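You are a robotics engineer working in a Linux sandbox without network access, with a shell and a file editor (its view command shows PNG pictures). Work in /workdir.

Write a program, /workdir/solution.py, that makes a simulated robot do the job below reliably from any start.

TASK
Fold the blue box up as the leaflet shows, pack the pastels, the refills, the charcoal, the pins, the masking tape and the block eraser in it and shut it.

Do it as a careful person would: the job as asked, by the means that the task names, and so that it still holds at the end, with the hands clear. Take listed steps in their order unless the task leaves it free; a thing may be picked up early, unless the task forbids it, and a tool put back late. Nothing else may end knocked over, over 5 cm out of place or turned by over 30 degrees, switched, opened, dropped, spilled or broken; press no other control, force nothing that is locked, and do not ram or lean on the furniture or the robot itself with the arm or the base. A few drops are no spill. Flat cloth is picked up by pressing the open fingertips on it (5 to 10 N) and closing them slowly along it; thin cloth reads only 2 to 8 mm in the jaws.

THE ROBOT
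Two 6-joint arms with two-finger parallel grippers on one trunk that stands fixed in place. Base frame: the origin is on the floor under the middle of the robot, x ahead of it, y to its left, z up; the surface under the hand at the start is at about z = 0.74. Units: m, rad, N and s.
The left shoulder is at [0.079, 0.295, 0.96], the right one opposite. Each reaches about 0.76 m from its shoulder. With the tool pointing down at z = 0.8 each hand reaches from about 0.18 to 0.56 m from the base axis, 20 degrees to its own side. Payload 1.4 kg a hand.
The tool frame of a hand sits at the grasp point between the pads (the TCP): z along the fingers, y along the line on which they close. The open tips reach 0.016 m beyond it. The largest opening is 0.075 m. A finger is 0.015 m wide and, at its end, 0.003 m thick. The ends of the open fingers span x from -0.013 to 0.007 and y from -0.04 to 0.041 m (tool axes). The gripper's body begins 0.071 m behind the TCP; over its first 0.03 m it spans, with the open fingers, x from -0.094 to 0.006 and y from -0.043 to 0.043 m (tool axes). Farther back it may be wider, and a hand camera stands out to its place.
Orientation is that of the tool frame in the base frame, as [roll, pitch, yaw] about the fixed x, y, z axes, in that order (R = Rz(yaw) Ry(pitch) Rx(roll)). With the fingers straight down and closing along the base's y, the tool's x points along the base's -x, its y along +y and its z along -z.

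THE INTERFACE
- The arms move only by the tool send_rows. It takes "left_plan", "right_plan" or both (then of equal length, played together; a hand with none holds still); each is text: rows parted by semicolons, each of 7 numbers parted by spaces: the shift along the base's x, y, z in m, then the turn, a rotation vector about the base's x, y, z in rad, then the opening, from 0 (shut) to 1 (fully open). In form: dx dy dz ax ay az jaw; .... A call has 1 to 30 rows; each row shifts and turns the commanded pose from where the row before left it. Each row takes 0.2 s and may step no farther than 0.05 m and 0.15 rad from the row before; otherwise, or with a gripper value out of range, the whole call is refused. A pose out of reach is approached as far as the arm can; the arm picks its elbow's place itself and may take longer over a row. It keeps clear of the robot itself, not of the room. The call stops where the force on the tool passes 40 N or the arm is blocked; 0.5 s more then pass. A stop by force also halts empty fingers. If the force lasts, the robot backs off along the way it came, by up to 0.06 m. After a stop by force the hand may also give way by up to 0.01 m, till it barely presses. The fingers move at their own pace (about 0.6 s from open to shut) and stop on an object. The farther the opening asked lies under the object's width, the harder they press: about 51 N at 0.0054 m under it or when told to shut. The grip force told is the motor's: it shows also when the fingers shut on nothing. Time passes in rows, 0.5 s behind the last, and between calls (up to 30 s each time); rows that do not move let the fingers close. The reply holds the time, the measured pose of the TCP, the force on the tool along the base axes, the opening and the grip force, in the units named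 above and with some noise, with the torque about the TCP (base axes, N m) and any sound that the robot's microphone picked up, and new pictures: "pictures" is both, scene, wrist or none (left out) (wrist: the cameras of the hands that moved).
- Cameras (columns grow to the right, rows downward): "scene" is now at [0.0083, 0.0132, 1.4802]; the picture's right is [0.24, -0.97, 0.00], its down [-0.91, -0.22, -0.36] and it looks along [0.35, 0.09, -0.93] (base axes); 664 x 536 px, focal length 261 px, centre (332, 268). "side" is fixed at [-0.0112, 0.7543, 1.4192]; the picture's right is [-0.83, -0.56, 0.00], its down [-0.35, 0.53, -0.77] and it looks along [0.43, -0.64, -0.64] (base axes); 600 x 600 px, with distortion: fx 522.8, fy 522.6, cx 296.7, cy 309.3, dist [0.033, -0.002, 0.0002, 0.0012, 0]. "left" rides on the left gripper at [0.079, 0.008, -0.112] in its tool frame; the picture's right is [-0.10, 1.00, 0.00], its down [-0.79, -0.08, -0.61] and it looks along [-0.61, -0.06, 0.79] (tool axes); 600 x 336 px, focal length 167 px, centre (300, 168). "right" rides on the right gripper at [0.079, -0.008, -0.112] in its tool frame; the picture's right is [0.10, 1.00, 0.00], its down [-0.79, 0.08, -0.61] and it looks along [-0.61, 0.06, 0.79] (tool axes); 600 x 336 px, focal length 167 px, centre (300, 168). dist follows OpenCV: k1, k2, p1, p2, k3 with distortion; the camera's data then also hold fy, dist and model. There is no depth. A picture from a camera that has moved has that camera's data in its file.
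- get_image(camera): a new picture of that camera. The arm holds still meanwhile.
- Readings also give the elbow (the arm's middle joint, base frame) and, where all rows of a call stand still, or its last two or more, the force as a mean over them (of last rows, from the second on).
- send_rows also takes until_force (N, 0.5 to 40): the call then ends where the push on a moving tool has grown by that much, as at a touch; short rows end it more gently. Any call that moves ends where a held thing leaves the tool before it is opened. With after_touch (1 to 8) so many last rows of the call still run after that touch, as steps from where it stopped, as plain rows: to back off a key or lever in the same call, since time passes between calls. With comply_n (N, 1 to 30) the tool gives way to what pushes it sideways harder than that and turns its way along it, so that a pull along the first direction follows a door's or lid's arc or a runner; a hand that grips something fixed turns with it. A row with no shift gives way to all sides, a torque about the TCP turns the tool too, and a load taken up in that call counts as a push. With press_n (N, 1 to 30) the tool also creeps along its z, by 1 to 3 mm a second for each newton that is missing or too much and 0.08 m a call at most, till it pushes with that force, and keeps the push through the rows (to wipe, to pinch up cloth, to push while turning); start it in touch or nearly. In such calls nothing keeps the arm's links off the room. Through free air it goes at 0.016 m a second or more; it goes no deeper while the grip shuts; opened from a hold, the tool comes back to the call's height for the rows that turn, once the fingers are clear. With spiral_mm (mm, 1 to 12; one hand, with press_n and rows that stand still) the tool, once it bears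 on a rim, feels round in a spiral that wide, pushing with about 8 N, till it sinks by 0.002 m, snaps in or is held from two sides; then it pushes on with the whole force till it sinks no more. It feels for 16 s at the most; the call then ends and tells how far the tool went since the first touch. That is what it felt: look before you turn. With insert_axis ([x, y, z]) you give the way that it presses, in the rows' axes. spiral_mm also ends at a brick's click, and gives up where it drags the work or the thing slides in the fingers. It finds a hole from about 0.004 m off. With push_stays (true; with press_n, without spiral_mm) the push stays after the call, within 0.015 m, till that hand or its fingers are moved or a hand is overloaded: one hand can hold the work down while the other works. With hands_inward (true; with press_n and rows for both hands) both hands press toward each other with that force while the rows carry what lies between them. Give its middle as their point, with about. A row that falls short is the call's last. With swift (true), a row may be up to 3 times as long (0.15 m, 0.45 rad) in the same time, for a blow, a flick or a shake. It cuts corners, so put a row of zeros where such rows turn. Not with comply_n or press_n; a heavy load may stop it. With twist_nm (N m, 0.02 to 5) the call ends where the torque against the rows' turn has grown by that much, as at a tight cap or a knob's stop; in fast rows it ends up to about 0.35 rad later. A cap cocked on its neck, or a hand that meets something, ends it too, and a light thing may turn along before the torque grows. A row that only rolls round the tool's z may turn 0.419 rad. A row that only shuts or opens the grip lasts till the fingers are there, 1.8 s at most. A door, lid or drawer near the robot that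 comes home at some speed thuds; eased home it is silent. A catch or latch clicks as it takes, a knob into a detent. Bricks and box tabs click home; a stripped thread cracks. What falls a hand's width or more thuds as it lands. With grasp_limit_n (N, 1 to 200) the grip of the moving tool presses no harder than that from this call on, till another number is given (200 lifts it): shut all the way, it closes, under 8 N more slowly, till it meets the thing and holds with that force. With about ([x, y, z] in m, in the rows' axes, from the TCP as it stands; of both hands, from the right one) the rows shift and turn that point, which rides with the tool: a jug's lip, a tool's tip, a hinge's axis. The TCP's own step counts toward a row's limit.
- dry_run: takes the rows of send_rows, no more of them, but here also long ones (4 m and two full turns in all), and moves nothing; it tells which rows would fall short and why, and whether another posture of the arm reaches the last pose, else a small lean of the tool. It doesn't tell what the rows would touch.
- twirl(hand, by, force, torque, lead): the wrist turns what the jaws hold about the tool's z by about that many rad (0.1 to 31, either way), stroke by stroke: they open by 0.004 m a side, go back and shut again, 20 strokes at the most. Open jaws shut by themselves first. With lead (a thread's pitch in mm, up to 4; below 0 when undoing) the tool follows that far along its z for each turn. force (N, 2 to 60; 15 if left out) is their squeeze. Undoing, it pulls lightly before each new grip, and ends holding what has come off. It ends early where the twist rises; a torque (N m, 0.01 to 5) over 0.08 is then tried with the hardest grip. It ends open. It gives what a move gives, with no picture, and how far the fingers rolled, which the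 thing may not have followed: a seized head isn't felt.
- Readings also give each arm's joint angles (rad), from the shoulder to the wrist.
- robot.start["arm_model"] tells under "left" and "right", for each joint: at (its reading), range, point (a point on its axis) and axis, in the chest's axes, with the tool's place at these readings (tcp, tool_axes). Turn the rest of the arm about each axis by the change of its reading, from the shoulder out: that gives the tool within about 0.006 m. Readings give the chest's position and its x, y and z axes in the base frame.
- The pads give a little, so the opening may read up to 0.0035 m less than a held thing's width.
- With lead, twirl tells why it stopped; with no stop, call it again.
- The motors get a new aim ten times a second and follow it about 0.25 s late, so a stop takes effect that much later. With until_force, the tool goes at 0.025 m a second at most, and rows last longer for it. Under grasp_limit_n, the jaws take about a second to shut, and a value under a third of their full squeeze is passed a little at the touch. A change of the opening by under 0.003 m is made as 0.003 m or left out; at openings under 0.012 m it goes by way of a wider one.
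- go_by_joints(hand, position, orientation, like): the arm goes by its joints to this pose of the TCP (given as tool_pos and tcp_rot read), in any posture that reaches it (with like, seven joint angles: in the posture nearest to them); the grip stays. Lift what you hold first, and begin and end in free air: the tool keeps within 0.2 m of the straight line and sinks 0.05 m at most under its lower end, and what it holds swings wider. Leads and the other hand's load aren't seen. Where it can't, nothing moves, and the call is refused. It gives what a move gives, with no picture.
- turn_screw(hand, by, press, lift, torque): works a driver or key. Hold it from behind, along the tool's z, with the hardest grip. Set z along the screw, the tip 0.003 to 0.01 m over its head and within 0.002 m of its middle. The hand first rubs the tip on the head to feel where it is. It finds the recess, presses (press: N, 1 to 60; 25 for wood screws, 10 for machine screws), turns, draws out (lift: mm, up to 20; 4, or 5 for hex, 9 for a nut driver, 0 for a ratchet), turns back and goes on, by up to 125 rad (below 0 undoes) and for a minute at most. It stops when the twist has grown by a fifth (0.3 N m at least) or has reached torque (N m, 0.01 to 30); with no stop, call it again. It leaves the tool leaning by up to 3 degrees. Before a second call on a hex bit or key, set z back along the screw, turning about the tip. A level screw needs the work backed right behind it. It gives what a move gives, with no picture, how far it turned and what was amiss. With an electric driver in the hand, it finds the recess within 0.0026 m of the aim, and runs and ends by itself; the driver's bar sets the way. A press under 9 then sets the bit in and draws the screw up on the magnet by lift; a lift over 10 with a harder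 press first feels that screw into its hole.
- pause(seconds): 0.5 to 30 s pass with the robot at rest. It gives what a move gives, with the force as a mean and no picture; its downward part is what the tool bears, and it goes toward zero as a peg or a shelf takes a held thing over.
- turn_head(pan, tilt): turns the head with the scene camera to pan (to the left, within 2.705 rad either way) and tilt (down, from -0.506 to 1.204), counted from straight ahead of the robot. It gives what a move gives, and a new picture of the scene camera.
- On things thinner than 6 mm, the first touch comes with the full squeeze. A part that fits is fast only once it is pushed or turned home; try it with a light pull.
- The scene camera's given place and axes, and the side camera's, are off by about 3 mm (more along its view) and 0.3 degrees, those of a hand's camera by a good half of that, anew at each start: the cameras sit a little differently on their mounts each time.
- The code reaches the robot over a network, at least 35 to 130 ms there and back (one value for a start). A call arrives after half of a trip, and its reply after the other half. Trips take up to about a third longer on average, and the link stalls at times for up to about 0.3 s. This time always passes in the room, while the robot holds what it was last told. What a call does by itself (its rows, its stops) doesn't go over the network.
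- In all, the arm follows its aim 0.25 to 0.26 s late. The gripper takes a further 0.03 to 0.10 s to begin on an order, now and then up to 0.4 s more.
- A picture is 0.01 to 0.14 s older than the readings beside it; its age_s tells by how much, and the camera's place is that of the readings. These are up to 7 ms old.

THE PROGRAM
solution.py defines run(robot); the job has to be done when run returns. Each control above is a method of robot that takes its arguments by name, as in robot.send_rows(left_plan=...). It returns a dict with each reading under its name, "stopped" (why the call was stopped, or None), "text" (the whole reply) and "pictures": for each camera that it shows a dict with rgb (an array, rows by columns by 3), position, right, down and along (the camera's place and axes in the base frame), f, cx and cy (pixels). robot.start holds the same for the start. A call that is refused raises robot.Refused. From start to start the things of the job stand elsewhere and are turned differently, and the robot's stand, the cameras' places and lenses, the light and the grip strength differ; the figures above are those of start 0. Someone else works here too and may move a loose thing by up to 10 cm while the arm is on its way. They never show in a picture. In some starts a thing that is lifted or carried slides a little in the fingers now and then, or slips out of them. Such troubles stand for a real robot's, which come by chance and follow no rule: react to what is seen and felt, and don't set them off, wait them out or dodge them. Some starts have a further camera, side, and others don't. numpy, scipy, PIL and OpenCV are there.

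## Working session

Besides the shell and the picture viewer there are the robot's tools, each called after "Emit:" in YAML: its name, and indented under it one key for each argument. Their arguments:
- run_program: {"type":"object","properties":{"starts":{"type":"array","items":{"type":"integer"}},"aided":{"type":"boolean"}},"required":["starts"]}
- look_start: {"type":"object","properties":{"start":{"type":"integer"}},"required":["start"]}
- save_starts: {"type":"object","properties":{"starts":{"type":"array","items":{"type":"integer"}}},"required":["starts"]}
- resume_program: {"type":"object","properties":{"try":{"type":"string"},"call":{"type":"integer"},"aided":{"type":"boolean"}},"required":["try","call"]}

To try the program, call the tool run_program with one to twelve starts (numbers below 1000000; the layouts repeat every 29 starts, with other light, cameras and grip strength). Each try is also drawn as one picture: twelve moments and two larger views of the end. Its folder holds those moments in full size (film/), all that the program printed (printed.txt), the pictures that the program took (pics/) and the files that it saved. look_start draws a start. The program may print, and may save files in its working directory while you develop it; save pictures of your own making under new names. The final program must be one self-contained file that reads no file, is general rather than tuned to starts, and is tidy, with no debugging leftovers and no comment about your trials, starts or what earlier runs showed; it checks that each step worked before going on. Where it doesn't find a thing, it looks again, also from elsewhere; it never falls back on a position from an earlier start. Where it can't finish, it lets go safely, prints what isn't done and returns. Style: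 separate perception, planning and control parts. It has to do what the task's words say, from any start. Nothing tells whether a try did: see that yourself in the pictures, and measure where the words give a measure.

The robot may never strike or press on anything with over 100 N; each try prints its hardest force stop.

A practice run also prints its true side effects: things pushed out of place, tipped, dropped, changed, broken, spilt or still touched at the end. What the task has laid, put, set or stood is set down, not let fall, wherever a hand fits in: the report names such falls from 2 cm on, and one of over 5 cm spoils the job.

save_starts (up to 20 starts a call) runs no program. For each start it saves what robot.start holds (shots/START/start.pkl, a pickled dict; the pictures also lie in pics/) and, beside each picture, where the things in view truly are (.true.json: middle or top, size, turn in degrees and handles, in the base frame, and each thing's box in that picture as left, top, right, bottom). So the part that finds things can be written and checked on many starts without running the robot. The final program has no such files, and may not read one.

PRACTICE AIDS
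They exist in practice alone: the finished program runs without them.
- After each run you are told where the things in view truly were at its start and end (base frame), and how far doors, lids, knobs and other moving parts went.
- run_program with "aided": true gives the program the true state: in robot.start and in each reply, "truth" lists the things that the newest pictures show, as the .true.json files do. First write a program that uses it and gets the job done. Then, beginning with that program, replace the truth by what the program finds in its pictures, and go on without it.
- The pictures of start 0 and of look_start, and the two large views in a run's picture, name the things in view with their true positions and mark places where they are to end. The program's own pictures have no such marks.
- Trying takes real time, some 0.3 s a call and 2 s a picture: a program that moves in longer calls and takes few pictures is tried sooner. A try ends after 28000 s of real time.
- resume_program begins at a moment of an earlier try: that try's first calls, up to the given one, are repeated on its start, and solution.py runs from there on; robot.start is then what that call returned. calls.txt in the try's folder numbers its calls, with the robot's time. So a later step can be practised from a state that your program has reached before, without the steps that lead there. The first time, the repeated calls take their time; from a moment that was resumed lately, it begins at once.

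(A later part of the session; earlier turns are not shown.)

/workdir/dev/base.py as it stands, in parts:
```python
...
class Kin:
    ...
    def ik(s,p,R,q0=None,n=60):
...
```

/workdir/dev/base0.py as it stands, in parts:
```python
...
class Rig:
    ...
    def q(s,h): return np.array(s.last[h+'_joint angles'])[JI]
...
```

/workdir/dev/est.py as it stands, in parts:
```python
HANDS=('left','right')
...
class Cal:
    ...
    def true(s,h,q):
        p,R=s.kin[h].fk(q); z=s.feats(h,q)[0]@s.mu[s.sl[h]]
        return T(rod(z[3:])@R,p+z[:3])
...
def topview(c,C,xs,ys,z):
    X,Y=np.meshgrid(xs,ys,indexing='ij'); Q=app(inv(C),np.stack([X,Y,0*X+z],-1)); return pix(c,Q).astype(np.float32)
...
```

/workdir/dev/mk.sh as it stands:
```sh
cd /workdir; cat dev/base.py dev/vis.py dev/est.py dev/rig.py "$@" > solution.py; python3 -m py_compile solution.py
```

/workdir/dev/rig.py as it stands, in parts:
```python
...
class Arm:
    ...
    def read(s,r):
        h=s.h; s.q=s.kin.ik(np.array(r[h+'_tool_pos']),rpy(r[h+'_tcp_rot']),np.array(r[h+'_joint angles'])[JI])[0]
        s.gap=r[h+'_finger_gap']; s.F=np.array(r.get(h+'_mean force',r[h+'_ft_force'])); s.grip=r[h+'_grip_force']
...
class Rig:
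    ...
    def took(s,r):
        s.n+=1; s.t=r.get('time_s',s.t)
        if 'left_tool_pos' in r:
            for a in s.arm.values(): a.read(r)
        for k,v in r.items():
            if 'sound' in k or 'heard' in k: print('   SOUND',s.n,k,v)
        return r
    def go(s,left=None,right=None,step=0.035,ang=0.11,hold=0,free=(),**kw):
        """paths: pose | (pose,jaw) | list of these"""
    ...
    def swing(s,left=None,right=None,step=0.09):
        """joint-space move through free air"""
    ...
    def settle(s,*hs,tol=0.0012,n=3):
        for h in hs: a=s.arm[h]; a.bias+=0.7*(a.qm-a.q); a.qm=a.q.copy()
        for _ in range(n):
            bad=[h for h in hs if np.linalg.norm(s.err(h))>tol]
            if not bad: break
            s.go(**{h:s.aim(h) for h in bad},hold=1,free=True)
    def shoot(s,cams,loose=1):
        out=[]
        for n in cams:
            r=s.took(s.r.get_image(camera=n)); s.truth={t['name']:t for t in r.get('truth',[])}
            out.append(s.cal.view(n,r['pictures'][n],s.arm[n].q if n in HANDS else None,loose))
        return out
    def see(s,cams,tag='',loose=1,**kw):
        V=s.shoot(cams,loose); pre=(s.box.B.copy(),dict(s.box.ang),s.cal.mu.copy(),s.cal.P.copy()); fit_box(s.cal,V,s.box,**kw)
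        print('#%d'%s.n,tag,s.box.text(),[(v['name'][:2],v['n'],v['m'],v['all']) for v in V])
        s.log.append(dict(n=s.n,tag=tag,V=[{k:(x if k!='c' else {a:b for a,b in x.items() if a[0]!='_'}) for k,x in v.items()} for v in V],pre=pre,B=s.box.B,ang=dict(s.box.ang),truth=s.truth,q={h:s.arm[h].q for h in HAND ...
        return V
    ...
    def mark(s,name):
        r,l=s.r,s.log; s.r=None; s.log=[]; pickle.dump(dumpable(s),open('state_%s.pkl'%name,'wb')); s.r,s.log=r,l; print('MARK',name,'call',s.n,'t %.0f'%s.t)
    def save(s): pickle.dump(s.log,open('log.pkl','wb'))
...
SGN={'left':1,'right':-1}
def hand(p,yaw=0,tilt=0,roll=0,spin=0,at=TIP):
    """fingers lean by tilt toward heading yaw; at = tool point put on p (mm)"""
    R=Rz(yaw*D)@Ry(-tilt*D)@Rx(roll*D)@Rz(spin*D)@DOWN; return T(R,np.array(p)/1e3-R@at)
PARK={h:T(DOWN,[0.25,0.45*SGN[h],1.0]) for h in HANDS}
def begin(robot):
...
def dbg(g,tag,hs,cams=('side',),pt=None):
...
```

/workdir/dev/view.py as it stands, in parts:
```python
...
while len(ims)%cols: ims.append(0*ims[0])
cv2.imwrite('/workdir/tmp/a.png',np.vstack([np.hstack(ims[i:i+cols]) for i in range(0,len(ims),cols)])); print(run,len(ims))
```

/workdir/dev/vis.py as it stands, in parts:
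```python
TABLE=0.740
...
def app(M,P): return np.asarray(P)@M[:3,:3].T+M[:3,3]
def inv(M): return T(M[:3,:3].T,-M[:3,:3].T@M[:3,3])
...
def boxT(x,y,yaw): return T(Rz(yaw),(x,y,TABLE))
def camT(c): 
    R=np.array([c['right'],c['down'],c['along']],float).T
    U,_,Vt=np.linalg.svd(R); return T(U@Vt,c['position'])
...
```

Emit:
run_program:
  starts: [14]
  aided: true

```text
start 14: the program ran to its end; ended at 126 s after 57 calls; force stops 8, the hardest at 47 N; side effects: none; picture: runs/011_start14/film.png
truly, at the start (base frame, m): blue box middle [0.481, 0.011, 0.741], turned 3.0 degrees; pastels middle [0.65, 0.409, 0.753], turned 94.0 degrees; blue box inside top [0.481, 0.013, 0.743], turned 3.0 degrees; refills middle [0.379, -0.25, 0.753], turned -91.0 degrees; charcoal middle [0.565, 0.409, 0.753], turned 84.0 degrees; pins middle [0.464, -0.258, 0.753], turned -101.0 degrees; masking tape middle [0.48, 0.41, 0.754], turned 93.0 degrees; block eraser middle [0.549, -0.266, 0.753], turned -92.0 degrees; blue box left front ear middle [0.367, -0.096, 0.741], turned to -0.0 degrees (shut 90.0, open 0.0); blue box left side middle [0.361, 0.004, 0.741], turned to 0.0 degrees (shut 90.0, open 0.0); blue box wall top middle [0.488, -0.114, 0.741], turned to -0.0 degrees (shut 90.0, open 0.0); blue box front wall middle [0.487, -0.087, 0.741], turned to -0.0 degrees (shut 90.0, open 0.0); blue box inner wall middle [0.49, -0.14, 0.741], turned to 0.0 degrees (shut 90.0, open 0.0); cork pad middle [0.464, -0.258, 0.742], turned -95.0 degrees; blue box left back ear middle [0.356, 0.101, 0.741], turned to 0.0 degrees (shut 90.0, open 0.0); blue box back wall middle [0.476, 0.108, 0.741], turned to -0.0 degrees (shut 90.0, open 0.0)
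truly, at the end (base frame, m): blue box middle [0.458, 0.003, 0.741], turned 3.0 degrees; pastels middle [0.65, 0.409, 0.753], turned 94.0 degrees; blue box inside top [0.457, 0.005, 0.743], turned 3.0 degrees; refills middle [0.379, -0.25, 0.753], turned -91.0 degrees; charcoal middle [0.565, 0.409, 0.753], turned 84.0 degrees; pins middle [0.464, -0.258, 0.753], turned -101.0 degrees; masking tape middle [0.48, 0.41, 0.754], turned 93.0 degrees; block eraser middle [0.549, -0.266, 0.753], turned -92.0 degrees; blue box back wall middle [0.452, 0.101, 0.741], turned to -0.0 degrees (shut 90.0, open 0.0); blue box left side middle [0.338, -0.004, 0.742], turned to 0.1 degrees (shut 90.0, open 0.0); blue box left front ear middle [0.344, -0.103, 0.742], turned to 1.3 degrees (shut 90.0, open 0.0); blue box right back ear middle [0.572, 0.107, 0.742], turned to 0.1 degrees (shut 90.0, open 0.0); blue box left back ear middle [0.332, 0.093, 0.742], turned to 0.7 degrees (shut 90.0, open 0.0); blue box right side middle [0.578, 0.01, 0.742], turned to 0.1 degrees (shut 90.0, open 0.0); blue box lid middle [0.446, 0.193, 0.741], turned to 0.0 degrees (shut 90.0, open 0.0); blue box front wall middle [0.463, -0.094, 0.742], turned to 0.1 degrees (shut 90.0, open 0.0)
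truly, parts that move: blue box left front ear turns from 90 (shut) to 0 (open) degrees: -0 at the start, -0 to 2.2 on the way, 1.3 at the end; blue box left side turns from 90 (shut) to 0 (open) degrees: 0 at the start, -0.2 to 0.1 on the way, 0.1 at the end; blue box wall top turns from 90 (shut) to 0 (open) degrees: -0 at the start, -0 to -0 on the way, 0 at the end; blue box front wall turns from 90 (shut) to 0 (open) degrees: -0 at the start, -0 to 0.1 on the way, 0.1 at the end; blue box inner wall turns from 90 (shut) to 0 (open) degrees: 0 at the start, 0 to 0 on the way, 0 at the end; blue box left back ear turns from 90 (shut) to 0 (open) degrees: 0 at the start, 0 to 0.7 on the way, 0.7 at the end; blue box back wall turns from 90 (shut) to 0 (open) degrees: -0 at the start, -0.1 to 0.1 on the way, -0 at the end; blue box lid flap turns from 90 (shut) to 0 (open) degrees: 0 at the start, 0 to 0 on the way, 0 at the end
12, 213, 278), ('ri', 245, 246, 321)]
#13 cal box 483.5 14.5 3.5  [('le', 179, 179, 198), ('ri', 176, 176, 190)]
#19 drag |l -61,57,28.6 F-1,-0,-4 g0.0/43 |box 439,3,742 y4 t0 
#21 drag box 440.3 5.6 4.0  [('le', 214, 217, 256), ('sc', 253, 255, 349)]
#25 under |l 26,49,7.2 F-4,3,12 g0.0/44 |r -148,-35,-11.3 F-5,1,-7 g0.0/43 |box 444,-2,741 y4 t0 
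MARK under call 25 t 39
#27 fold30 |r -133,-34,15.9 F-1,1,-4 g0.0/43 |box 445,-2,741 y4 t0 
   STOP 28 stopped in row 4 (right hand): the force on the tool passed its limit at 42 N (the reading []
#29 rel30 |r -131,-37,5.6 F-3,-1,9 g0.0/0 |box 446,-2,741 y4 t0 left_front_ear=1
#31 fold45 |r -128,-35,20.7 F-0,1,-4 g0.0/0 |box 446,-2,741 y3 t0 left_front_ear=1
   STOP 32 stopped in row 5 (right hand): the force on the tool passed its limit at 47 N (the reading []
#33 rel45 |r -135,-39,5.2 F-7,-3,14 g0.0/0 |box 447,-2,742 y3 t0 left_front_ear=2
   STOP 34 stopped in row 3 (right hand): the force on the tool passed its limit at 40 N (the reading []
#35 fold60 |r -134,-39,5.7 F-3,-2,8 g0.0/0 |box 448,-2,742 y3 t0 left_front_ear=2
   STOP 36 stopped in row 7 (right hand): the force on the tool passed its limit at 46 N (the reading []
#37 rel60 |r -129,-37,6.0 F-4,-3,8 g0.0/0 |box 451,0,742 y3 t0 left_front_ear=1
#39 fold90 |r -105,-35,29.1 F-4,-2,2 g0.0/0 |box 452,0,742 y3 t0 left_front_ear=1
   STOP 40 stopped in row 8 (right hand): the force on the tool passed its limit at 40 N (the reading []
#41 rel90 |r -136,-41,4.2 F-1,-0,2 g0.0/0 |box 452,0,742 y3 t0 left_front_ear=1
#43 wait |r -136,-41,4.3 F-0,0,1 g0.0/0 |box 452,0,742 y3 t0 left_front_ear=1
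#45 fold120 |r -83,-31,29.9 F-4,-3,2 g0.0/0 |box 452,0,742 y3 t0 left_front_ear=1
   STOP 46 stopped in row 10 (right hand): the force on the tool passed its limit at 40 N (the readin []
#47 rel120 |r -130,-35,4.4 F-6,-3,8 g0.0/0 |box 456,2,742 y3 t0 left_front_ear=2
#49 fold150 |r -76,-35,14.4 F-4,-3,3 g0.0/0 |box 456,2,742 y3 t0 left_front_ear=1
   STOP 50 stopped in row 12 (right hand): the force on the tool passed its limit at 46 N (the readin []
#51 rel150 |r -136,-40,3.4 F-6,-2,11 g0.0/0 |box 456,2,742 y3 t0 left_front_ear=1
#53 fold170 |r -68,-33,6.5 F-1,-0,5 g0.0/0 |box 458,3,741 y3 t0 left_front_ear=1
   STOP 54 stopped in row 13 (right hand): the force on the tool passed its limit at 46 N (the readin []
#55 rel170 |r -133,-39,3.1 F-7,-2,10 g0.0/0 |box 458,3,741 y3 t0 left_front_ear=1
#57 wait |r -133,-39,3.2 F-6,-2,11 g0.0/0 |box 458,3,741 y3 t0 left_front_ear=1
```

```bash
cd /workdir; cat > dev/off.py <<'EOF'
import json,glob,sys
for f in('base','vis','est','rig'): exec(open(f'/workdir/dev/{f}.py').read())
def start(n): return pickle.load(open(f'/workdir/shots/{n}/start.pkl','rb'))
def truth(n):
    o={}
    for f in glob.glob(f'/workdir/shots/{n}/pics/*.true.json'):
        j=json.load(open(f)); j=j if isinstance(j,list) else next(v for v in j.values() if isinstance(v,list))
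        for t in j: o[t['name']]=t
    return o
st=start(0); KIN={h:Kin(st['arm_model'][h],st['chest position'],st['chest axes']) for h in HANDS}
def feas(h,G):
    k=KIN[h]; q,e=k.ik(G[:3,3],G[:3,:3],k.seed(G),40)
    return e<5e-4 and q[2]>0.55 and (np.minimum(q-k.rng[:,0],k.rng[:,1]-q)>0.03).all()
EOF
cat > tmp/t1.py <<'EOF'
exec(open('/workdir/dev/off.py').read())
for n in range(29):
    t=truth(n); b=t['blue box']; B=boxT(*b['centre'][:2],b['yaw']*D); Bi=inv(B)
    L=[v for k,v in t.items() if 'leaflet' in k or 'instruction' in k or 'sheet' in k]
    o='%2d %.0f %.0f %3.0f '%(n,b['centre'][0]*1e3,b['centre'][1]*1e3,b['yaw'])
    for s,name in((-1,'near'),(1,'far')):
        o+=' | '+name
        for h in HANDS:
            best=(-1,0)
            for tilt in(0,):
                r=-1
                for roll in range(0,70,10):
                    if not feas(h,B@hand([s*83,0,3],-90*SGN[h],tilt,roll*s*SGN[h],at=np.array([0,-s*SGN[h]*0.03,0.0165]))): 
                        break
                    r=roll
                best=max(best,(r,tilt))
            o+=' %s%3d'%(h[0],best[0])
    print(o,[(np.round(app(Bi,l['centre'])[:2]*1e3),l['yaw']-b['yaw']) for l in L][:1])
print(list(t))
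EOF
python3 tmp/t1.py | cut -c1-600
```

```text
 0 448 -8  14  | near l 20 r 20 | far l -1 r -1 []
 1 463 -62  42  | near l -1 r 30 | far l -1 r -1 []
 2 443 -150  36  | near l -1 r 40 | far l -1 r 60 []
 3 386 -85 -24  | near l 20 r 50 | far l -1 r 60 []
 4 455 -202 -13  | near l -1 r 40 | far l -1 r 60 []
 5 441 -107   6  | near l -1 r 30 | far l -1 r -1 []
 6 444 -31 -11  | near l 20 r 30 | far l -1 r -1 []
 7 463 -107  12  | near l -1 r 30 | far l -1 r -1 []
 8 389 -69 -10  | near l 20 r 40 | far l -1 r 60 []
 9 511 50   4  | near l 20 r  0 | far l -1 r -1 []
10 499 -8   2  | near l 10 r 10 | far l -1 r -1 []
11 442 -112   6  | near l -1 r 30 | far l -1 r -1 []
12 494 -7   9  | near l 10 r 20 | far l -1 r -1 []
13 424 -102 -13  | near l 10 r 40 | far l -1 r -1 []
14 481 11   3  | near l 20 r 10 | far l -1 r -1 []
15 461 -35   5  | near l 10 r 20 | far l -1 r -1 []
16 465 -56 -19  | near l 10 r 30 | far l -1 r -1 []
17 427 -32 -19  | near l 20 r 30 | far l -1 r -1 []
18 495 -1  18  | near l  0 r 20 | far l -1 r -1 []
19 486 36   4  | near l 20 r 10 | far l -1 r -1 []
20 469 44 -13  | near l 20 r  0 | far l -1 r -1 []
21 445 -19  13  | near l 20 r 20 | far l -1 r -1 []
22 435 -14  -5  | near l 20 r 30 | far l -1 r -1 []
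23 426 -134   4  | near l -1 r 40 | far l -1 r 60 []
24 503 -121  17  | near l -1 r 20 | far l -1 r -1 []
25 453 -115  -3  | near l -1 r 30 | far l -1 r -1 []
26 392 -101  -8  | near l 10 r 40 | far l -1 r 60 []
27 437 67  -6  | near l 30 r 10 | far l -1 r -1 []
28 415 -186  -5  | near l -1 r 40 | far l -1 r 60 []
['blue box', 'pastels', 'blue box inside', 'refills', 'charcoal', 'pins', 'masking tape', 'block eraser', 'blue box left lid wing', 'blue box wall top', 'blue box inner wall', 'blue box front wall', 'blue box left front ear', 'blue box left back ear', 'blue box left side', 'cork pad']
```

```bash
cd /workdir; cat >> dev/rig.py <<'EOF'
def pinch(g,h,s,v,th,sink,jaw=0,ui=83,L=47,tilt=0,zo=None):
    """side wall s (+1 far, -1 near) at angle th between the fingertips"""
    uo=96.4+L*np.cos(th*D)+2.4*np.sin(th*D); zo=1.4+L*np.sin(th*D)-2.4*np.cos(th*D)
    gap=np.hypot(uo-ui,zo-2.8); roll=np.arctan2(zo-2.8,uo-ui)/D; k=s*SGN[h]
    return (g.box.B@hand([s*ui,v,2.8-sink],-90*SGN[h],tilt,roll*k,at=np.array([0.006*(tilt>3),-k*gap/2e3,0.0165])),gap/75 if jaw is None else jaw)
EOF
cat > dev/e10.py <<'EOF'
def run(robot):
    g=begin(robot)
    try:
        h='right'; P=lambda *a,**k:pinch(g,h,1,-20,*a,**k)
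        g.swing(left=PARK['left'],right=P(0,-30,1,77,55)); g.go(right=P(0,-7,1,77,55),hold=2); g.see([h],'up',move=1e-4,reaches=(4,2)); g.go(right=P(0,-6,1,77,55),hold=1); g.settle(h)
        g.go(right=P(0,12,1,77,55),step=0.005,hold=1); dbg(g,'down',[h],[h])
        g.go(right=P(0,12),hold=3,grasp_limit_n=12); dbg(g,'pinch',[h],[h])
        for a in(15,30,45,60,72):
            g.go(right=[P(a-10,12),P(a-5,12),P(a,12)]); dbg(g,'lift%d'%a,[h],[h,'side'])
        g.mark('up')
        g.go(right=P(72,12,1),hold=3); dbg(g,'rel',[h],[h,'side'])
        g.took(robot.pause(seconds=20)); dbg(g,'wait',[h],[h])
    finally: g.save()
EOF
bash dev/mk.sh dev/e10.py
```

```text
(no output)
```

Emit:
run_program:
  starts: [8]
  aided: true

```text
start 8: the program ran to its end; ended at 57 s after 43 calls; force stops 0; side effects: postbox is still touched; picture: runs/012_start8/film.png
truly, at the start (base frame, m): blue box middle [0.389, -0.069, 0.741], turned -10.0 degrees; pastels middle [0.442, 0.316, 0.753], turned -68.0 degrees; blue box inside top [0.389, -0.067, 0.743], turned -10.0 degrees; refills middle [0.335, -0.362, 0.753], turned -89.0 degrees; charcoal middle [0.523, 0.342, 0.753], turned -78.0 degrees; pins middle [0.419, -0.366, 0.753], turned -99.0 degrees; masking tape middle [0.603, 0.368, 0.754], turned -69.0 degrees; block eraser middle [0.504, -0.37, 0.753], turned -90.0 degrees; blue box front wall middle [0.372, -0.165, 0.741], turned to -0.0 degrees (shut 90.0, open 0.0); blue box wall top middle [0.367, -0.192, 0.741], turned to -0.0 degrees (shut 90.0, open 0.0); blue box inner wall middle [0.363, -0.218, 0.741], turned to 0.0 degrees (shut 90.0, open 0.0); blue box left front ear middle [0.253, -0.147, 0.741], turned to -0.0 degrees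 (shut 90.0, open 0.0); blue box right front ear middle [0.49, -0.188, 0.741], turned to -0.0 degrees (shut 90.0, open 0.0); blue box left side middle [0.27, -0.048, 0.741], turned to 0.0 degrees (shut 90.0, open 0.0); blue box right side middle [0.507, -0.09, 0.741], turned to 0.0 degrees (shut 90.0, open 0.0); cork pad middle [0.419, -0.366, 0.742], turned -93.0 degrees
truly, at the end (base frame, m): blue box middle [0.393, -0.072, 0.741], turned -9.0 degrees; pastels middle [0.442, 0.316, 0.753], turned -68.0 degrees; blue box inside top [0.394, -0.07, 0.743], turned -9.0 degrees; refills middle [0.335, -0.362, 0.753], turned -89.0 degrees; charcoal middle [0.523, 0.342, 0.753], turned -78.0 degrees; pins middle [0.419, -0.366, 0.753], turned -99.0 degrees; masking tape middle [0.603, 0.368, 0.754], turned -69.0 degrees; block eraser middle [0.504, -0.37, 0.753], turned -90.0 degrees; blue box right side middle [0.512, -0.09, 0.745], turned to 9.3 degrees (shut 90.0, open 0.0); blue box right front ear middle [0.496, -0.189, 0.745], turned to 0.1 degrees (shut 90.0, open 0.0); blue box front wall middle [0.378, -0.168, 0.742], turned to 0.0 degrees (shut 90.0, open 0.0); blue box right back ear middle [0.527, 0.006, 0.745], turned to 0.1 degrees (shut 90.0, open 0.0); blue box wall top middle [0.374, -0.195, 0.742], turned to -0.0 degrees (shut 90.0, open 0.0); blue box back wall middle [0.409, 0.025, 0.741], turned to 0.0 degrees (shut 90.0, open 0.0); blue box inner wall middle [0.37, -0.221, 0.742], turned to -0.0 degrees (shut 90.0, open 0.0); box leaflet middle [0.661, -0.058, 0.873], turned -90.0 degrees
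truly, parts that move: blue box front wall turns from 90 (shut) to 0 (open) degrees: -0 at the start, -0 to -0 on the way, 0 at the end; blue box wall top turns from 90 (shut) to 0 (open) degrees: -0 at the start, -0 to -0 on the way, -0 at the end; blue box inner wall turns from 90 (shut) to 0 (open) degrees: 0 at the start, 0 to 0 on the way, -0 at the end; blue box left front ear turns from 90 (shut) to 0 (open) degrees: -0 at the start, -0 to -0 on the way, -0 at the end; blue box right front ear turns from 90 (shut) to 0 (open) degrees: -0 at the start, -0 to 0.1 on the way, 0.1 at the end; blue box left side turns from 90 (shut) to 0 (open) degrees: 0 at the start, 0 to 0 on the way, 0 at the end; blue box right side turns from 90 (shut) to 0 (open) degrees: 0 at the start, -0.1 to 31.3 on the way, 9.3 at the end; blue box lid flap turns from 90 (shut) to 0 (open) degrees: 0 at the start, 0 to 0 on the way, 0 at the end
#4 blank 0.94 box 391.8 -67.2 -10.0  [('sc', 347, 347, 349)]
#7 cal box 391.8 -67.2 -10.0  [('le', 269, 272, 313), ('ri', 249, 249, 300)]
#10 cal box 391.8 -67.2 -10.0  [('le', 218, 218, 280), ('ri', 213, 219, 294)]
#13 cal box 391.8 -67.2 -10.0  [('le', 175, 175, 196), ('ri', 181, 182, 201)]
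#16 up box 391.8 -67.2 -10.0  [('ri', 139, 141, 253)]
#21 down |r 75,-20,-1.3 150,-20,-5.3 F-8,-5,14 g74.9/0 |box 389,-69,742 y-10 t0 
#23 pinch |r 81,-21,-1.2 147,-20,-4.7 F0,1,11 g65.6/8 |box 393,-70,741 y-10 t0 
#26 lift15 |r 92,-13,7.3 155,-13,20.1 F-1,0,22 g64.3/12 |box 391,-71,741 y-9 t0 right_side=17
#29 lift30 |r 82,-23,-0.4 139,-22,20.5 F1,4,14 g60.5/6 |box 391,-71,741 y-9 t0 right_side=31
#32 lift45 |r 91,-22,1.8 123,-22,22.3 F-4,-1,4 g37.8/0 |box 393,-71,741 y-9 t0 right_side=9
#35 lift60 |r 95,-19,4.7 105,-19,13.8 F-3,-2,3 g13.1/0 |box 393,-72,741 y-9 t0 right_side=9
#38 lift72 |r 93,-22,7.8 F0,1,4 g0.0/31 |box 393,-72,741 y-9 t0 right_side=9
MARK up call 38 t 34
#41 rel |r 88,-20,0.5 126,-21,64.6 F1,1,7 g74.2/0 |box 393,-72,741 y-9 t0 right_side=9
#43 wait |r 88,-20,0.6 126,-21,64.7 F1,1,8 g74.2/0 |box 393,-72,741 y-9 t0 right_side=9
```

```bash
cd /workdir; cat > dev/e11.py <<'EOF'
def run(robot):
    g=begin(robot)
    try:
        B=g.box.B; CO=np.array([0.006,0,0.0165]); B2=boxT(0.385,B[1,3],0)
        L=lambda B,z:(B@hand([-40,200,z],0,0,at=CO),0.3); R=lambda B,z:(B@hand([-40,-130,z],0,0,at=CO),0.3)
        g.swing(left=L(B,25),right=R(B,25)); g.go(left=L(B,8),right=R(B,8),hold=1); g.settle(*HANDS); g.go(left=L(B,-1),right=R(B,-1),step=0.005); dbg(g,'down',HANDS,['scene'])
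        g.go(left=L(B2,-1),right=R(B2,-1),step=0.012,hold=1); dbg(g,'drag',HANDS,['scene']); g.go(left=L(B2,60),right=R(B2,60),hold=1)
        g.box.B=B2; g.see(['left','right'],'drag',move=0.01,reaches=(25,15,8,4,2),learn=False); B=g.box.B
        H=lambda z,u=20:(B@hand([u,60,z],-60,38,at=CO),0)
        C=lambda u,z,roll=-20:(B@hand([u,-35,z],90,20,roll,at=np.array([0,-0.003,0.0165])),0)
        g.swing(left=H(30),right=C(-170,40)); g.go(left=[H(10),H(-3)],step=0.01,hold=1); g.go(right=[C(-170,-18),C(-145,-18),C(-135,-8)],step=0.01); dbg(g,'under',HANDS,['right']); g.mark('under')
        arc=lambda a,r=33:C(-96.4-r*np.cos(a*D)-1.4*np.sin(a*D),1.4+r*np.sin(a*D)-1.4*np.cos(a*D))
        for top in(45,60,90,120,150,170):
            if not g.go(right=[arc(a) for a in range(0,top+1,15)]+[arc(top)],step=0.01,hold=1): return
            dbg(g,'fold%d'%top,['right'],['right'])
            if not g.go(right=[arc(a) for a in range(top,-1,-15)],step=0.02): return
            dbg(g,'rel%d'%top,[],['right'])
            if top in(90,170): g.took(robot.pause(seconds=25)); dbg(g,'wait',[],['right'])
    finally: g.save()
EOF
bash dev/mk.sh dev/e11.py
```

```text
(no output)
```

Emit:
run_program:
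  starts: [14]
  aided: true

```text
start 14: the program ran to its end; ended at 119 s after 57 calls; force stops 0; side effects: postbox is still touched; postbox left side is still touched; picture: runs/013_start14/film.png
truly, at the start (base frame, m): blue box middle [0.481, 0.011, 0.741], turned 3.0 degrees; pastels middle [0.65, 0.409, 0.753], turned 94.0 degrees; blue box inside top [0.481, 0.013, 0.743], turned 3.0 degrees; refills middle [0.379, -0.25, 0.753], turned -91.0 degrees; charcoal middle [0.565, 0.409, 0.753], turned 84.0 degrees; pins middle [0.464, -0.258, 0.753], turned -101.0 degrees; masking tape middle [0.48, 0.41, 0.754], turned 93.0 degrees; block eraser middle [0.549, -0.266, 0.753], turned -92.0 degrees; blue box left front ear middle [0.367, -0.096, 0.741], turned to -0.0 degrees (shut 90.0, open 0.0); blue box left side middle [0.361, 0.004, 0.741], turned to 0.0 degrees (shut 90.0, open 0.0); blue box wall top middle [0.488, -0.114, 0.741], turned to -0.0 degrees (shut 90.0, open 0.0); blue box front wall middle [0.487, -0.087, 0.741], turned to -0.0 degrees (shut 90.0, open 0.0); blue box inner wall middle [0.49, -0.14, 0.741], turned to 0.0 degrees (shut 90.0, open 0.0); cork pad middle [0.464, -0.258, 0.742], turned -95.0 degrees; blue box left back ear middle [0.356, 0.101, 0.741], turned to 0.0 degrees (shut 90.0, open 0.0); blue box back wall middle [0.476, 0.108, 0.741], turned to -0.0 degrees (shut 90.0, open 0.0)
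truly, at the end (base frame, m): blue box middle [0.424, 0.005, 0.742], turned -2.0 degrees; pastels middle [0.65, 0.409, 0.753], turned 94.0 degrees; blue box inside top [0.424, 0.006, 0.743], turned -2.0 degrees; refills middle [0.379, -0.25, 0.753], turned -91.0 degrees; charcoal middle [0.565, 0.409, 0.753], turned 84.0 degrees; pins middle [0.464, -0.258, 0.753], turned -101.0 degrees; masking tape middle [0.48, 0.41, 0.754], turned 93.0 degrees; block eraser middle [0.549, -0.266, 0.753], turned -92.0 degrees; blue box back wall middle [0.428, 0.102, 0.742], turned to -0.0 degrees (shut 90.0, open 0.0); blue box left side middle [0.304, 0.009, 0.742], turned to -1.5 degrees (shut 90.0, open 0.0); blue box left front ear middle [0.301, -0.091, 0.742], turned to 0.9 degrees (shut 90.0, open 0.0); blue box right back ear middle [0.547, 0.097, 0.742], turned to 0.1 degrees (shut 90.0, open 0.0); blue box right side middle [0.544, 0.0, 0.742], turned to 0.5 degrees (shut 90.0, open 0.0); blue box lid middle [0.431, 0.195, 0.742], turned to -0.0 degrees (shut 90.0, open 0.0); blue box left back ear middle [0.308, 0.106, 0.742], turned to 1.3 degrees (shut 90.0, open 0.0); blue box front wall middle [0.421, -0.093, 0.742], turned to 0.2 degrees (shut 90.0, open 0.0)
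truly, parts that move: blue box left front ear turns from 90 (shut) to 0 (open) degrees: -0 at the start, -0 to 0.9 on the way, 0.9 at the end; blue box left side turns from 90 (shut) to 0 (open) degrees: 0 at the start, -3.2 to 0.1 on the way, -1.5 at the end; blue box wall top turns from 90 (shut) to 0 (open) degrees: -0 at the start, -0.1 to -0 on the way, -0 at the end; blue box front wall turns from 90 (shut) to 0 (open) degrees: -0 at the start, -0 to 0.2 on the way, 0.2 at the end; blue box inner wall turns from 90 (shut) to 0 (open) degrees: 0 at the start, 0 to 0.1 on the way, 0.1 at the end; blue box left back ear turns from 90 (shut) to 0 (open) degrees: 0 at the start, 0 to 1.3 on the way, 1.3 at the end; blue box back wall turns from 90 (shut) to 0 (open) degrees: -0 at the start, -0.1 to 0.1 on the way, -0 at the end; blue box lid flap turns from 90 (shut) to 0 (open) degrees: 0 at the start, 0 to 0.4 on the way, 0.4 at the end
#4 blank 0.92 box 483.5 14.5 3.5  [('sc', 347, 347, 349)]
#7 cal box 483.5 14.5 3.5  [('le', 256, 256, 307), ('ri', 256, 260, 317)]
#10 cal box 483.5 14.5 3.5  [('le', 216, 216, 282), ('ri', 244, 246, 320)]
#13 cal box 483.5 14.5 3.5  [('le', 176, 176, 198), ('ri', 174, 174, 189)]
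#20 down |l -31,210,2.1 -31,187,2.1 F4,1,12 g22.7/0 |r -32,-117,3.2 -32,-140,3.1 F3,1,10 g23.0/0 |box 481,11,742 y3 t0 
#22 drag |l -88,214,3.0 -90,192,3.1 F8,0,13 g22.7/0 |r -115,-108,3.4 -116,-131,3.1 F8,-2,11 g23.0/1 |box 416,11,742 y-1 t0 
#25 drag box 415.1 13.5 -0.9  [('le', 189, 189, 327), ('ri', 221, 223, 312)]
   STOP 28  ["row 1 (row 1: the arm would meet the robot's body; short by 0.014 m and 0.017 rad)"]
#29 under |l 26,49,7.0 F-2,3,14 g0.0/43 |r -173,-32,40.4 F1,2,-0 g0.0/43 |box 419,6,741 y-2 t0 
MARK under call 29 t 36
#31 fold45 |r -122,-30,23.8 F-0,1,-4 g0.0/42 |box 421,5,741 y-2 t0 left_back_ear=1
#33 rel45 |box 421,5,742 y-2 t0 left_side=-2 left_back_ear=1
#35 fold60 |r -115,-31,30.0 F-0,0,-4 g0.0/43 |box 421,5,741 y-2 t0 left_back_ear=1
#37 rel60 |box 421,5,742 y-2 t0 left_side=-2 left_back_ear=1
#39 fold90 |r -98,-31,33.5 F-3,-3,1 g0.0/43 |box 422,5,741 y-2 t0 left_back_ear=1
#41 rel90 |box 422,5,742 y-2 t0 left_side=-2 left_back_ear=1
#43 wait |box 423,5,742 y-2 t0 left_side=-3 left_back_ear=1
#45 fold120 |r -81,-29,31.3 F-3,-4,2 g0.0/43 |box 423,5,741 y-2 t0 left_back_ear=1
#47 rel120 |box 423,5,742 y-2 t0 left_side=-3 left_front_ear=1 left_back_ear=1
#49 fold150 |r -69,-29,19.3 F-3,-3,2 g0.0/43 |box 423,5,741 y-2 t0 left_front_ear=1
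#51 rel150 |box 423,5,742 y-2 t0 left_side=-2 left_front_ear=1 left_back_ear=1
#53 fold170 |r -63,-30,7.7 F-2,-2,3 g0.0/43 |box 423,5,741 y-2 t0 left_front_ear=1
#55 rel170 |box 423,5,742 y-2 t0 left_side=-1 left_front_ear=1 left_back_ear=1
#57 wait |box 424,5,742 y-2 t0 left_side=-2 left_front_ear=1 left_back_ear=1
```

```bash
cd /workdir; cat > tmp/t2.py <<'EOF'
exec(open('/workdir/dev/off.py').read())
ims=[]
for n in range(29):
    s=start(n); c=s['pictures']['scene']; C=camT(c)
    xs=np.arange(0.80,0.10,-0.004); ys=np.arange(0.62,-0.66,-0.004); g=topview(c,C,xs,ys,TABLE)
    im=cv2.remap((255*(c['rgb'][...,::-1]/255.)**0.7).astype(np.uint8),g[...,0],g[...,1],cv2.INTER_LINEAR)
    for x in(0.25,0.3,0.6): cv2.line(im,(0,int((0.8-x)/0.004)),(8,int((0.8-x)/0.004)),(0,0,255),1)
    for y in(0.3,0,-0.3): cv2.line(im,(int((0.62-y)/0.004),170),(int((0.62-y)/0.004),160),(0,0,255),1)
    cv2.putText(im,str(n),(3,14),0,0.5,(0,0,255),1); ims.append(im)
ims.append(0*ims[0])
cv2.imwrite('tmp/a.png',np.vstack([np.hstack(ims[i:i+5]) for i in range(0,30,5)]))
EOF
python3 tmp/t2.py
```

```text
(no output)
```

View /workdir/tmp/a.png

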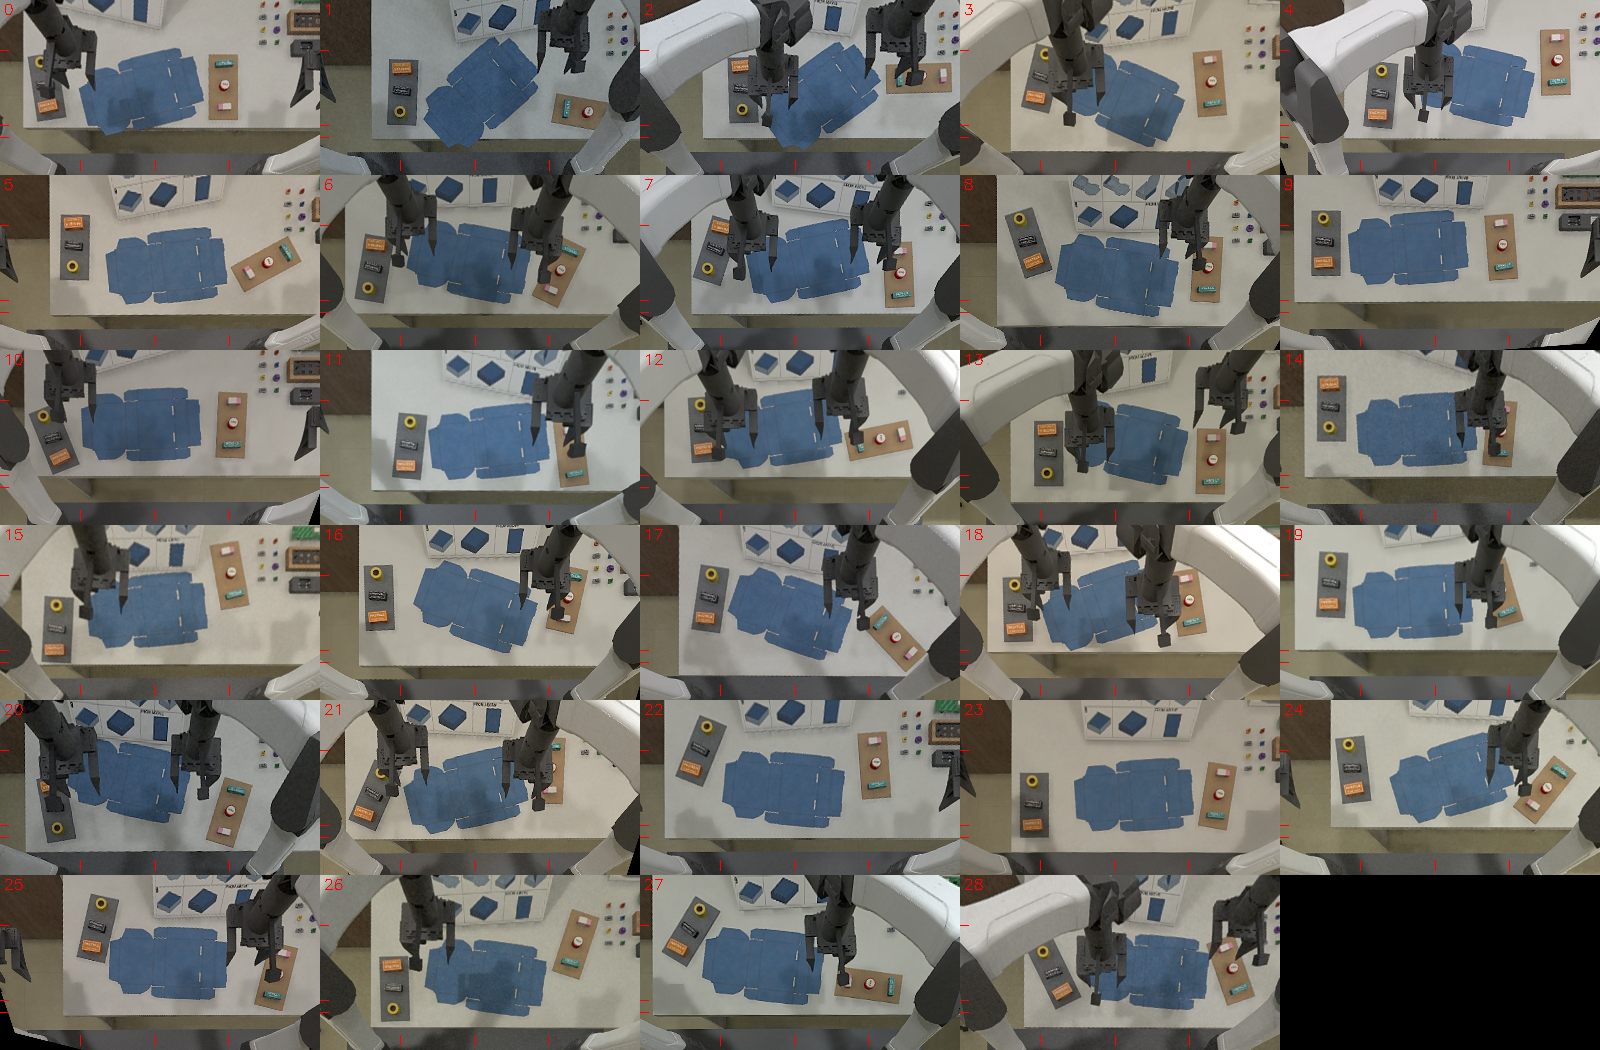

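```bash
cd /workdir; cat > tmp/t3.py <<'EOF'
exec(open('/workdir/dev/off.py').read())
def maxx(h,y,f,byaw=0):
    best=0
    for x in np.arange(0.30,0.52,0.01):
        if feas(h,boxT(x,y,byaw*D)@f): best=x
    return best*1e3
for name,h,yaw,tilt,roll,v in[('r90 t0','right',90,0,0,-40),('r90 t15','right',90,15,0,-40),('r90 t30','right',90,30,0,-40),('r90 t0 r10','right',90,0,-10,-40),('r90 t0 r20','right',90,0,-20,-40),('r90 t15 r10','right',90,15,-10,-40),('r-90','right',-90,0,0,-40),('l-90 t0','left',-90,0,0,40),('l-90 t15','left',-90,15,0,40),('l-90 t15 r10','left',-90,15,10,40)]:
    k=np.sign(yaw); f=hand([150,v,0],yaw,tilt,roll,at=np.array([0,-k*0.0375,0.0165]))
    print('%-14s'%name,[int(maxx(h,y,f)) for y in(-0.2,-0.15,-0.1,-0.05,0,0.05)],[int(maxx(h,y,f,-15)) for y in(-0.2,-0.15,-0.1,-0.05,0,0.05)],[int(maxx(h,y,f,15)) for y in(-0.2,-0.15,-0.1,-0.05,0,0.05)])
k=KIN['right']; print(k.rng.T); print(k.pt, k.ax, k.at)
EOF
python3 tmp/t3.py
```

```text
r90 t0         [460, 450, 430, 410, 380, 340] [470, 460, 440, 420, 400, 360] [460, 440, 420, 390, 360, 310]
r90 t15        [470, 460, 450, 440, 420, 390] [490, 490, 480, 470, 450, 420] [450, 450, 430, 410, 390, 350]
r90 t30        [470, 470, 470, 460, 450, 430] [510, 510, 510, 500, 490, 480] [440, 440, 430, 420, 400, 380]
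r90 t0 r10     [510, 490, 480, 450, 420, 380] [510, 500, 480, 460, 430, 400] [510, 490, 470, 440, 410, 370]
r90 t0 r20     [520, 520, 520, 490, 460, 420] [520, 520, 520, 500, 470, 430] [520, 520, 520, 490, 460, 420]
r90 t15 r10    [520, 510, 500, 480, 460, 430] [520, 520, 520, 510, 480, 460] [500, 490, 480, 460, 440, 400]
r-90           [470, 470, 460, 440, 430, 0] [500, 500, 490, 0, 0, 0] [450, 440, 430, 410, 390, 360]
l-90 t0        [0, 0, 0, 340, 380, 410] [0, 0, 0, 310, 360, 390] [0, 0, 320, 360, 400, 420]
l-90 t15       [0, 300, 350, 390, 420, 440] [0, 0, 310, 350, 390, 410] [300, 350, 390, 420, 450, 470]
l-90 t15 r10   [0, 350, 390, 430, 460, 480] [0, 310, 360, 400, 440, 460] [320, 380, 420, 460, 480, 500]
[[-2.5831 -1.5359  0.0349 -1.5359  0.0349 -2.0595]
 [ 3.0194  2.0595  3.0543  1.5359  3.1067  2.0595]]
[[ 0.0602 -0.3     0.9191]
 [ 0.0778 -0.3094  0.96  ]
 [ 0.1022 -0.3226  1.2225]
 [ 0.3229 -0.441   1.1924]
 [ 0.3571 -0.4594  1.118 ]
 [ 0.3218 -0.4408  1.0831]] [[ 0.      0.      1.    ]
 [ 0.4731  0.881   0.    ]
 [ 0.4731  0.881   0.    ]
 [ 0.4731  0.881   0.    ]
 [-0.881   0.473   0.0097]
 [-0.0122 -0.0023 -0.9999]] [-0.4932  0.1051  1.8256  1.2205  1.5785 -0.4847]
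```

```bash
cd /workdir; cat > dev/e12.py <<'EOF'
def run(robot):
    g=Rig(robot); rng=np.random.default_rng(0)
    g.swing(left=(hand([380,200,800],-20,10),1),right=(hand([380,-200,800],20,10),1))
    f=lambda rows:'; '.join(' '.join('%.4f'%x for x in r) for r in rows)
    t=time.time()
    r=robot.dry_run(left_plan=f([[0,-.1,0,0,0,0,1],[0,-.1,0,0,0,0,1],[0,.2,0,0,0,0,1],[0,-.2,0,0,0,0,1],[0,.2,0,0,0,0,1],[-.2,0,0,0,0,0,1],[.2,0,0,0,0,0,1]]),right_plan=f([[0,.1,0,0,0,0,1],[0,.1,0,0,0,0,1],[0,-.2,0,0,0,0,1],[0,.2,0,0,0,0,1],[0,-.2,0,0,0,0,1],[0,0,0,0,0,0,1],[0,0,0,0,0,0,1]]))
    print({k:v for k,v in r.items() if k!='text'},time.time()-t)
    r=robot.dry_run(left_plan=f([[0,-.3,0,0,0,0,1],[0,.3,0,0,0,0,1],[0,-.3,0,0,0,0,0]]))
    print(r['text'])
EOF
bash dev/mk.sh dev/e12.py
```

```text
(no output)
```

Emit:
run_program:
  starts: [14]
  aided: true

```text
start 14: the program ran to its end; ended at 4 s after 3 calls; force stops 0; side effects: none; picture: runs/014_start14/film.png
truly, at the start (base frame, m): blue box middle [0.481, 0.011, 0.741], turned 3.0 degrees; pastels middle [0.65, 0.409, 0.753], turned 94.0 degrees; blue box inside top [0.481, 0.013, 0.743], turned 3.0 degrees; refills middle [0.379, -0.25, 0.753], turned -91.0 degrees; charcoal middle [0.565, 0.409, 0.753], turned 84.0 degrees; pins middle [0.464, -0.258, 0.753], turned -101.0 degrees; masking tape middle [0.48, 0.41, 0.754], turned 93.0 degrees; block eraser middle [0.549, -0.266, 0.753], turned -92.0 degrees; blue box left front ear middle [0.367, -0.096, 0.741], turned to -0.0 degrees (shut 90.0, open 0.0); blue box left side middle [0.361, 0.004, 0.741], turned to 0.0 degrees (shut 90.0, open 0.0); blue box wall top middle [0.488, -0.114, 0.741], turned to -0.0 degrees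 (shut 90.0, open 0.0); blue box front wall middle [0.487, -0.087, 0.741], turned to -0.0 degrees (shut 90.0, open 0.0); blue box inner wall middle [0.49, -0.14, 0.741], turned to 0.0 degrees (shut 90.0, open 0.0); cork pad middle [0.464, -0.258, 0.742], turned -95.0 degrees; blue box left back ear middle [0.356, 0.101, 0.741], turned to 0.0 degrees (shut 90.0, open 0.0); blue box back wall middle [0.476, 0.108, 0.741], turned to -0.0 degrees (shut 90.0, open 0.0)
truly, at the end (base frame, m): blue box middle [0.481, 0.011, 0.741], turned 3.0 degrees; pastels middle [0.65, 0.409, 0.753], turned 94.0 degrees; blue box inside top [0.481, 0.013, 0.743], turned 3.0 degrees; refills middle [0.379, -0.25, 0.753], turned -91.0 degrees; charcoal middle [0.565, 0.409, 0.753], turned 84.0 degrees; pins middle [0.464, -0.258, 0.753], turned -101.0 degrees; masking tape middle [0.48, 0.41, 0.754], turned 93.0 degrees; block eraser middle [0.549, -0.266, 0.753], turned -92.0 degrees; blue box left lid wing middle [0.361, 0.198, 0.741], turned to 0.0 degrees (shut 90.0, open 0.0); blue box lid middle [0.47, 0.201, 0.741], turned to 0.0 degrees (shut 90.0, open 0.0); cork pad middle [0.464, -0.258, 0.742], turned -95.0 degrees; blue box left back ear middle [0.356, 0.101, 0.741], turned to 0.0 degrees (shut 90.0, open 0.0); blue box left front ear middle [0.367, -0.096, 0.741], turned to -0.0 degrees (shut 90.0, open 0.0); blue box lid flap middle [0.466, 0.289, 0.741], turned to 0.0 degrees (shut 90.0, open 0.0); blue box inner wall middle [0.49, -0.14, 0.741], turned to 0.0 degrees (shut 90.0, open 0.0); blue box back wall middle [0.476, 0.108, 0.741], turned to -0.0 degrees (shut 90.0, open 0.0)
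truly, parts that move: blue box left front ear turns from 90 (shut) to 0 (open) degrees: -0 at the start, -0 to -0 on the way, -0 at the end; blue box left side turns from 90 (shut) to 0 (open) degrees: 0 at the start, 0 to 0 on the way, 0 at the end; blue box wall top turns from 90 (shut) to 0 (open) degrees: -0 at the start, -0 to -0 on the way, -0 at the end; blue box front wall turns from 90 (shut) to 0 (open) degrees: -0 at the start, -0 to -0 on the way, -0 at the end; blue box inner wall turns from 90 (shut) to 0 (open) degrees: 0 at the start, 0 to 0 on the way, 0 at the end; blue box left back ear turns from 90 (shut) to 0 (open) degrees: 0 at the start, 0 to 0 on the way, 0 at the end; blue box back wall turns from 90 (shut) to 0 (open) degrees: -0 at the start, -0 to -0 on the way, -0 at the end; blue box left lid wing turns from 90 (shut) to 0 (open) degrees: 0 at the start, 0 to 0 on the way, 0 at the end
 0.02, 0.016], 'yaw': -91.0, 'tilt': 0, 'foot_top_z': [0.745, 0.761]}, {'name': 'charcoal', 'centre': [0.565, 0.409, 0.753], 'size': [0.068, 0.028, 0.016], 'yaw': 84.0, 'tilt': 0, 'foot_top_z': [0.745, 0.761]}, {'name': 'pins', 'centre': [0.464, -0.258, 0.753], 'size': [0.04, 0.04, 0.017], 'yaw': -101.0, 'tilt': 0, 'foot_top_z': [0.745, 0.762]}, {'name': 'masking tape', 'centre': [0.48, 0.41, 0.754], 'size': [0.041, 0.041, 0.018], 'yaw': 93.0, 'tilt': 0, 'foot_top_z': [0.745, 0.763]}, {'name': 'block eraser', 'centre': [0.549, -0.266, 0.753], 'size': [0.052, 0.022, 0.016], 'yaw': -92.0, 'tilt': 0, 'foot_top_z': [0.745, 0.761]}, {'name': 'blue box left lid wing', 'centre': [0.361, 0.198, 0.741], 'handles': [[0.347, 0.208, 0.741]], 'moves': 'turns', 'axis': [-0.06, 1.0, 0.0], 'pivot': [0.379, 0.196, 0.741], 'now': 0.0, 'shut_open': [90.0, 0.0]}, {'name': 'blue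 box lid', 'centre': [0.47, 0.201, 0.741], 'moves': 'turns', 'axis': [1.0, 0.06, 0.0], 'pivot': [0.474, 0.132, 0.741], 'now': 0.0, 'shut_open': [90.0, 0.0]}, {'name': 'cork pad', 'centre': [0.464, -0.258, 0.742], 'size': [0.116, 0.26, 0.005], 'yaw': -95.0, 'tilt': 0, 'foot_top_z': [0.74, 0.745]}, {'name': 'blue box left back ear', 'centre': [0.356, 0.101, 0.741], 'handles': [[0.364, 0.122, 0.741]], 'moves': 'turns', 'axis': [1.0, 0.06, 0.0], 'pivot': [0.357, 0.075, 0.741], 'now': 0.0, 'shut_open': [90.0, 0.0]}, {'name': 'blue box left front ear', 'centre': [0.367, -0.096, 0.741], 'handles': [[0.378, -0.118, 0.741]], 'moves': 'turns', 'axis': [-1.0, -0.06, 0.0], 'pivot': [0.365, -0.067, 0.741], 'now': -0.0, 'shut_open': [90.0, 0.0]}, {'name': 'blue box lid flap', 'centre': [0.466, 0.289, 0.741], 'handles': [[0.465, 0.3, 0.741]], 'moves': 'turns', 'axis': [1.0, 0.06, 0.0], 'pivot': [0.467, 0.27, 0.741], 'now': 0.0, 'shut_open': [90.0, 0.0]}, {'name': 'blue box inner wall', 'centre': [0.49, -0.14, 0.741], 'handles': [[0.491, -0.155, 0.741]], 'moves': 'turns', 'axis': [-1.0, -0.06, 0.0], 'pivot': [0.489, -0.117, 0.741], 'now': 0.0, 'shut_open': [90.0, 0.0]}, {'name': 'blue box back wall', 'centre': [0.476, 0.108, 0.741], 'moves': 'turns', 'axis': [1.0, 0.06, 0.0], 'pivot': [0.477, 0.085, 0.741], 'now': -0.0, 'shut_open': [90.0, 0.0]}], 'pictures': {}} 0.3210768699645996
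left hand would fall short: row 1, 3 (row 1: the arm would meet the other arm; short by 0.041 m and 0.0 rad; no clear posture reaches the last pose from here; it does with the tool turned by [-0.227, -0.122, -0.035] rad about the base axes)
```

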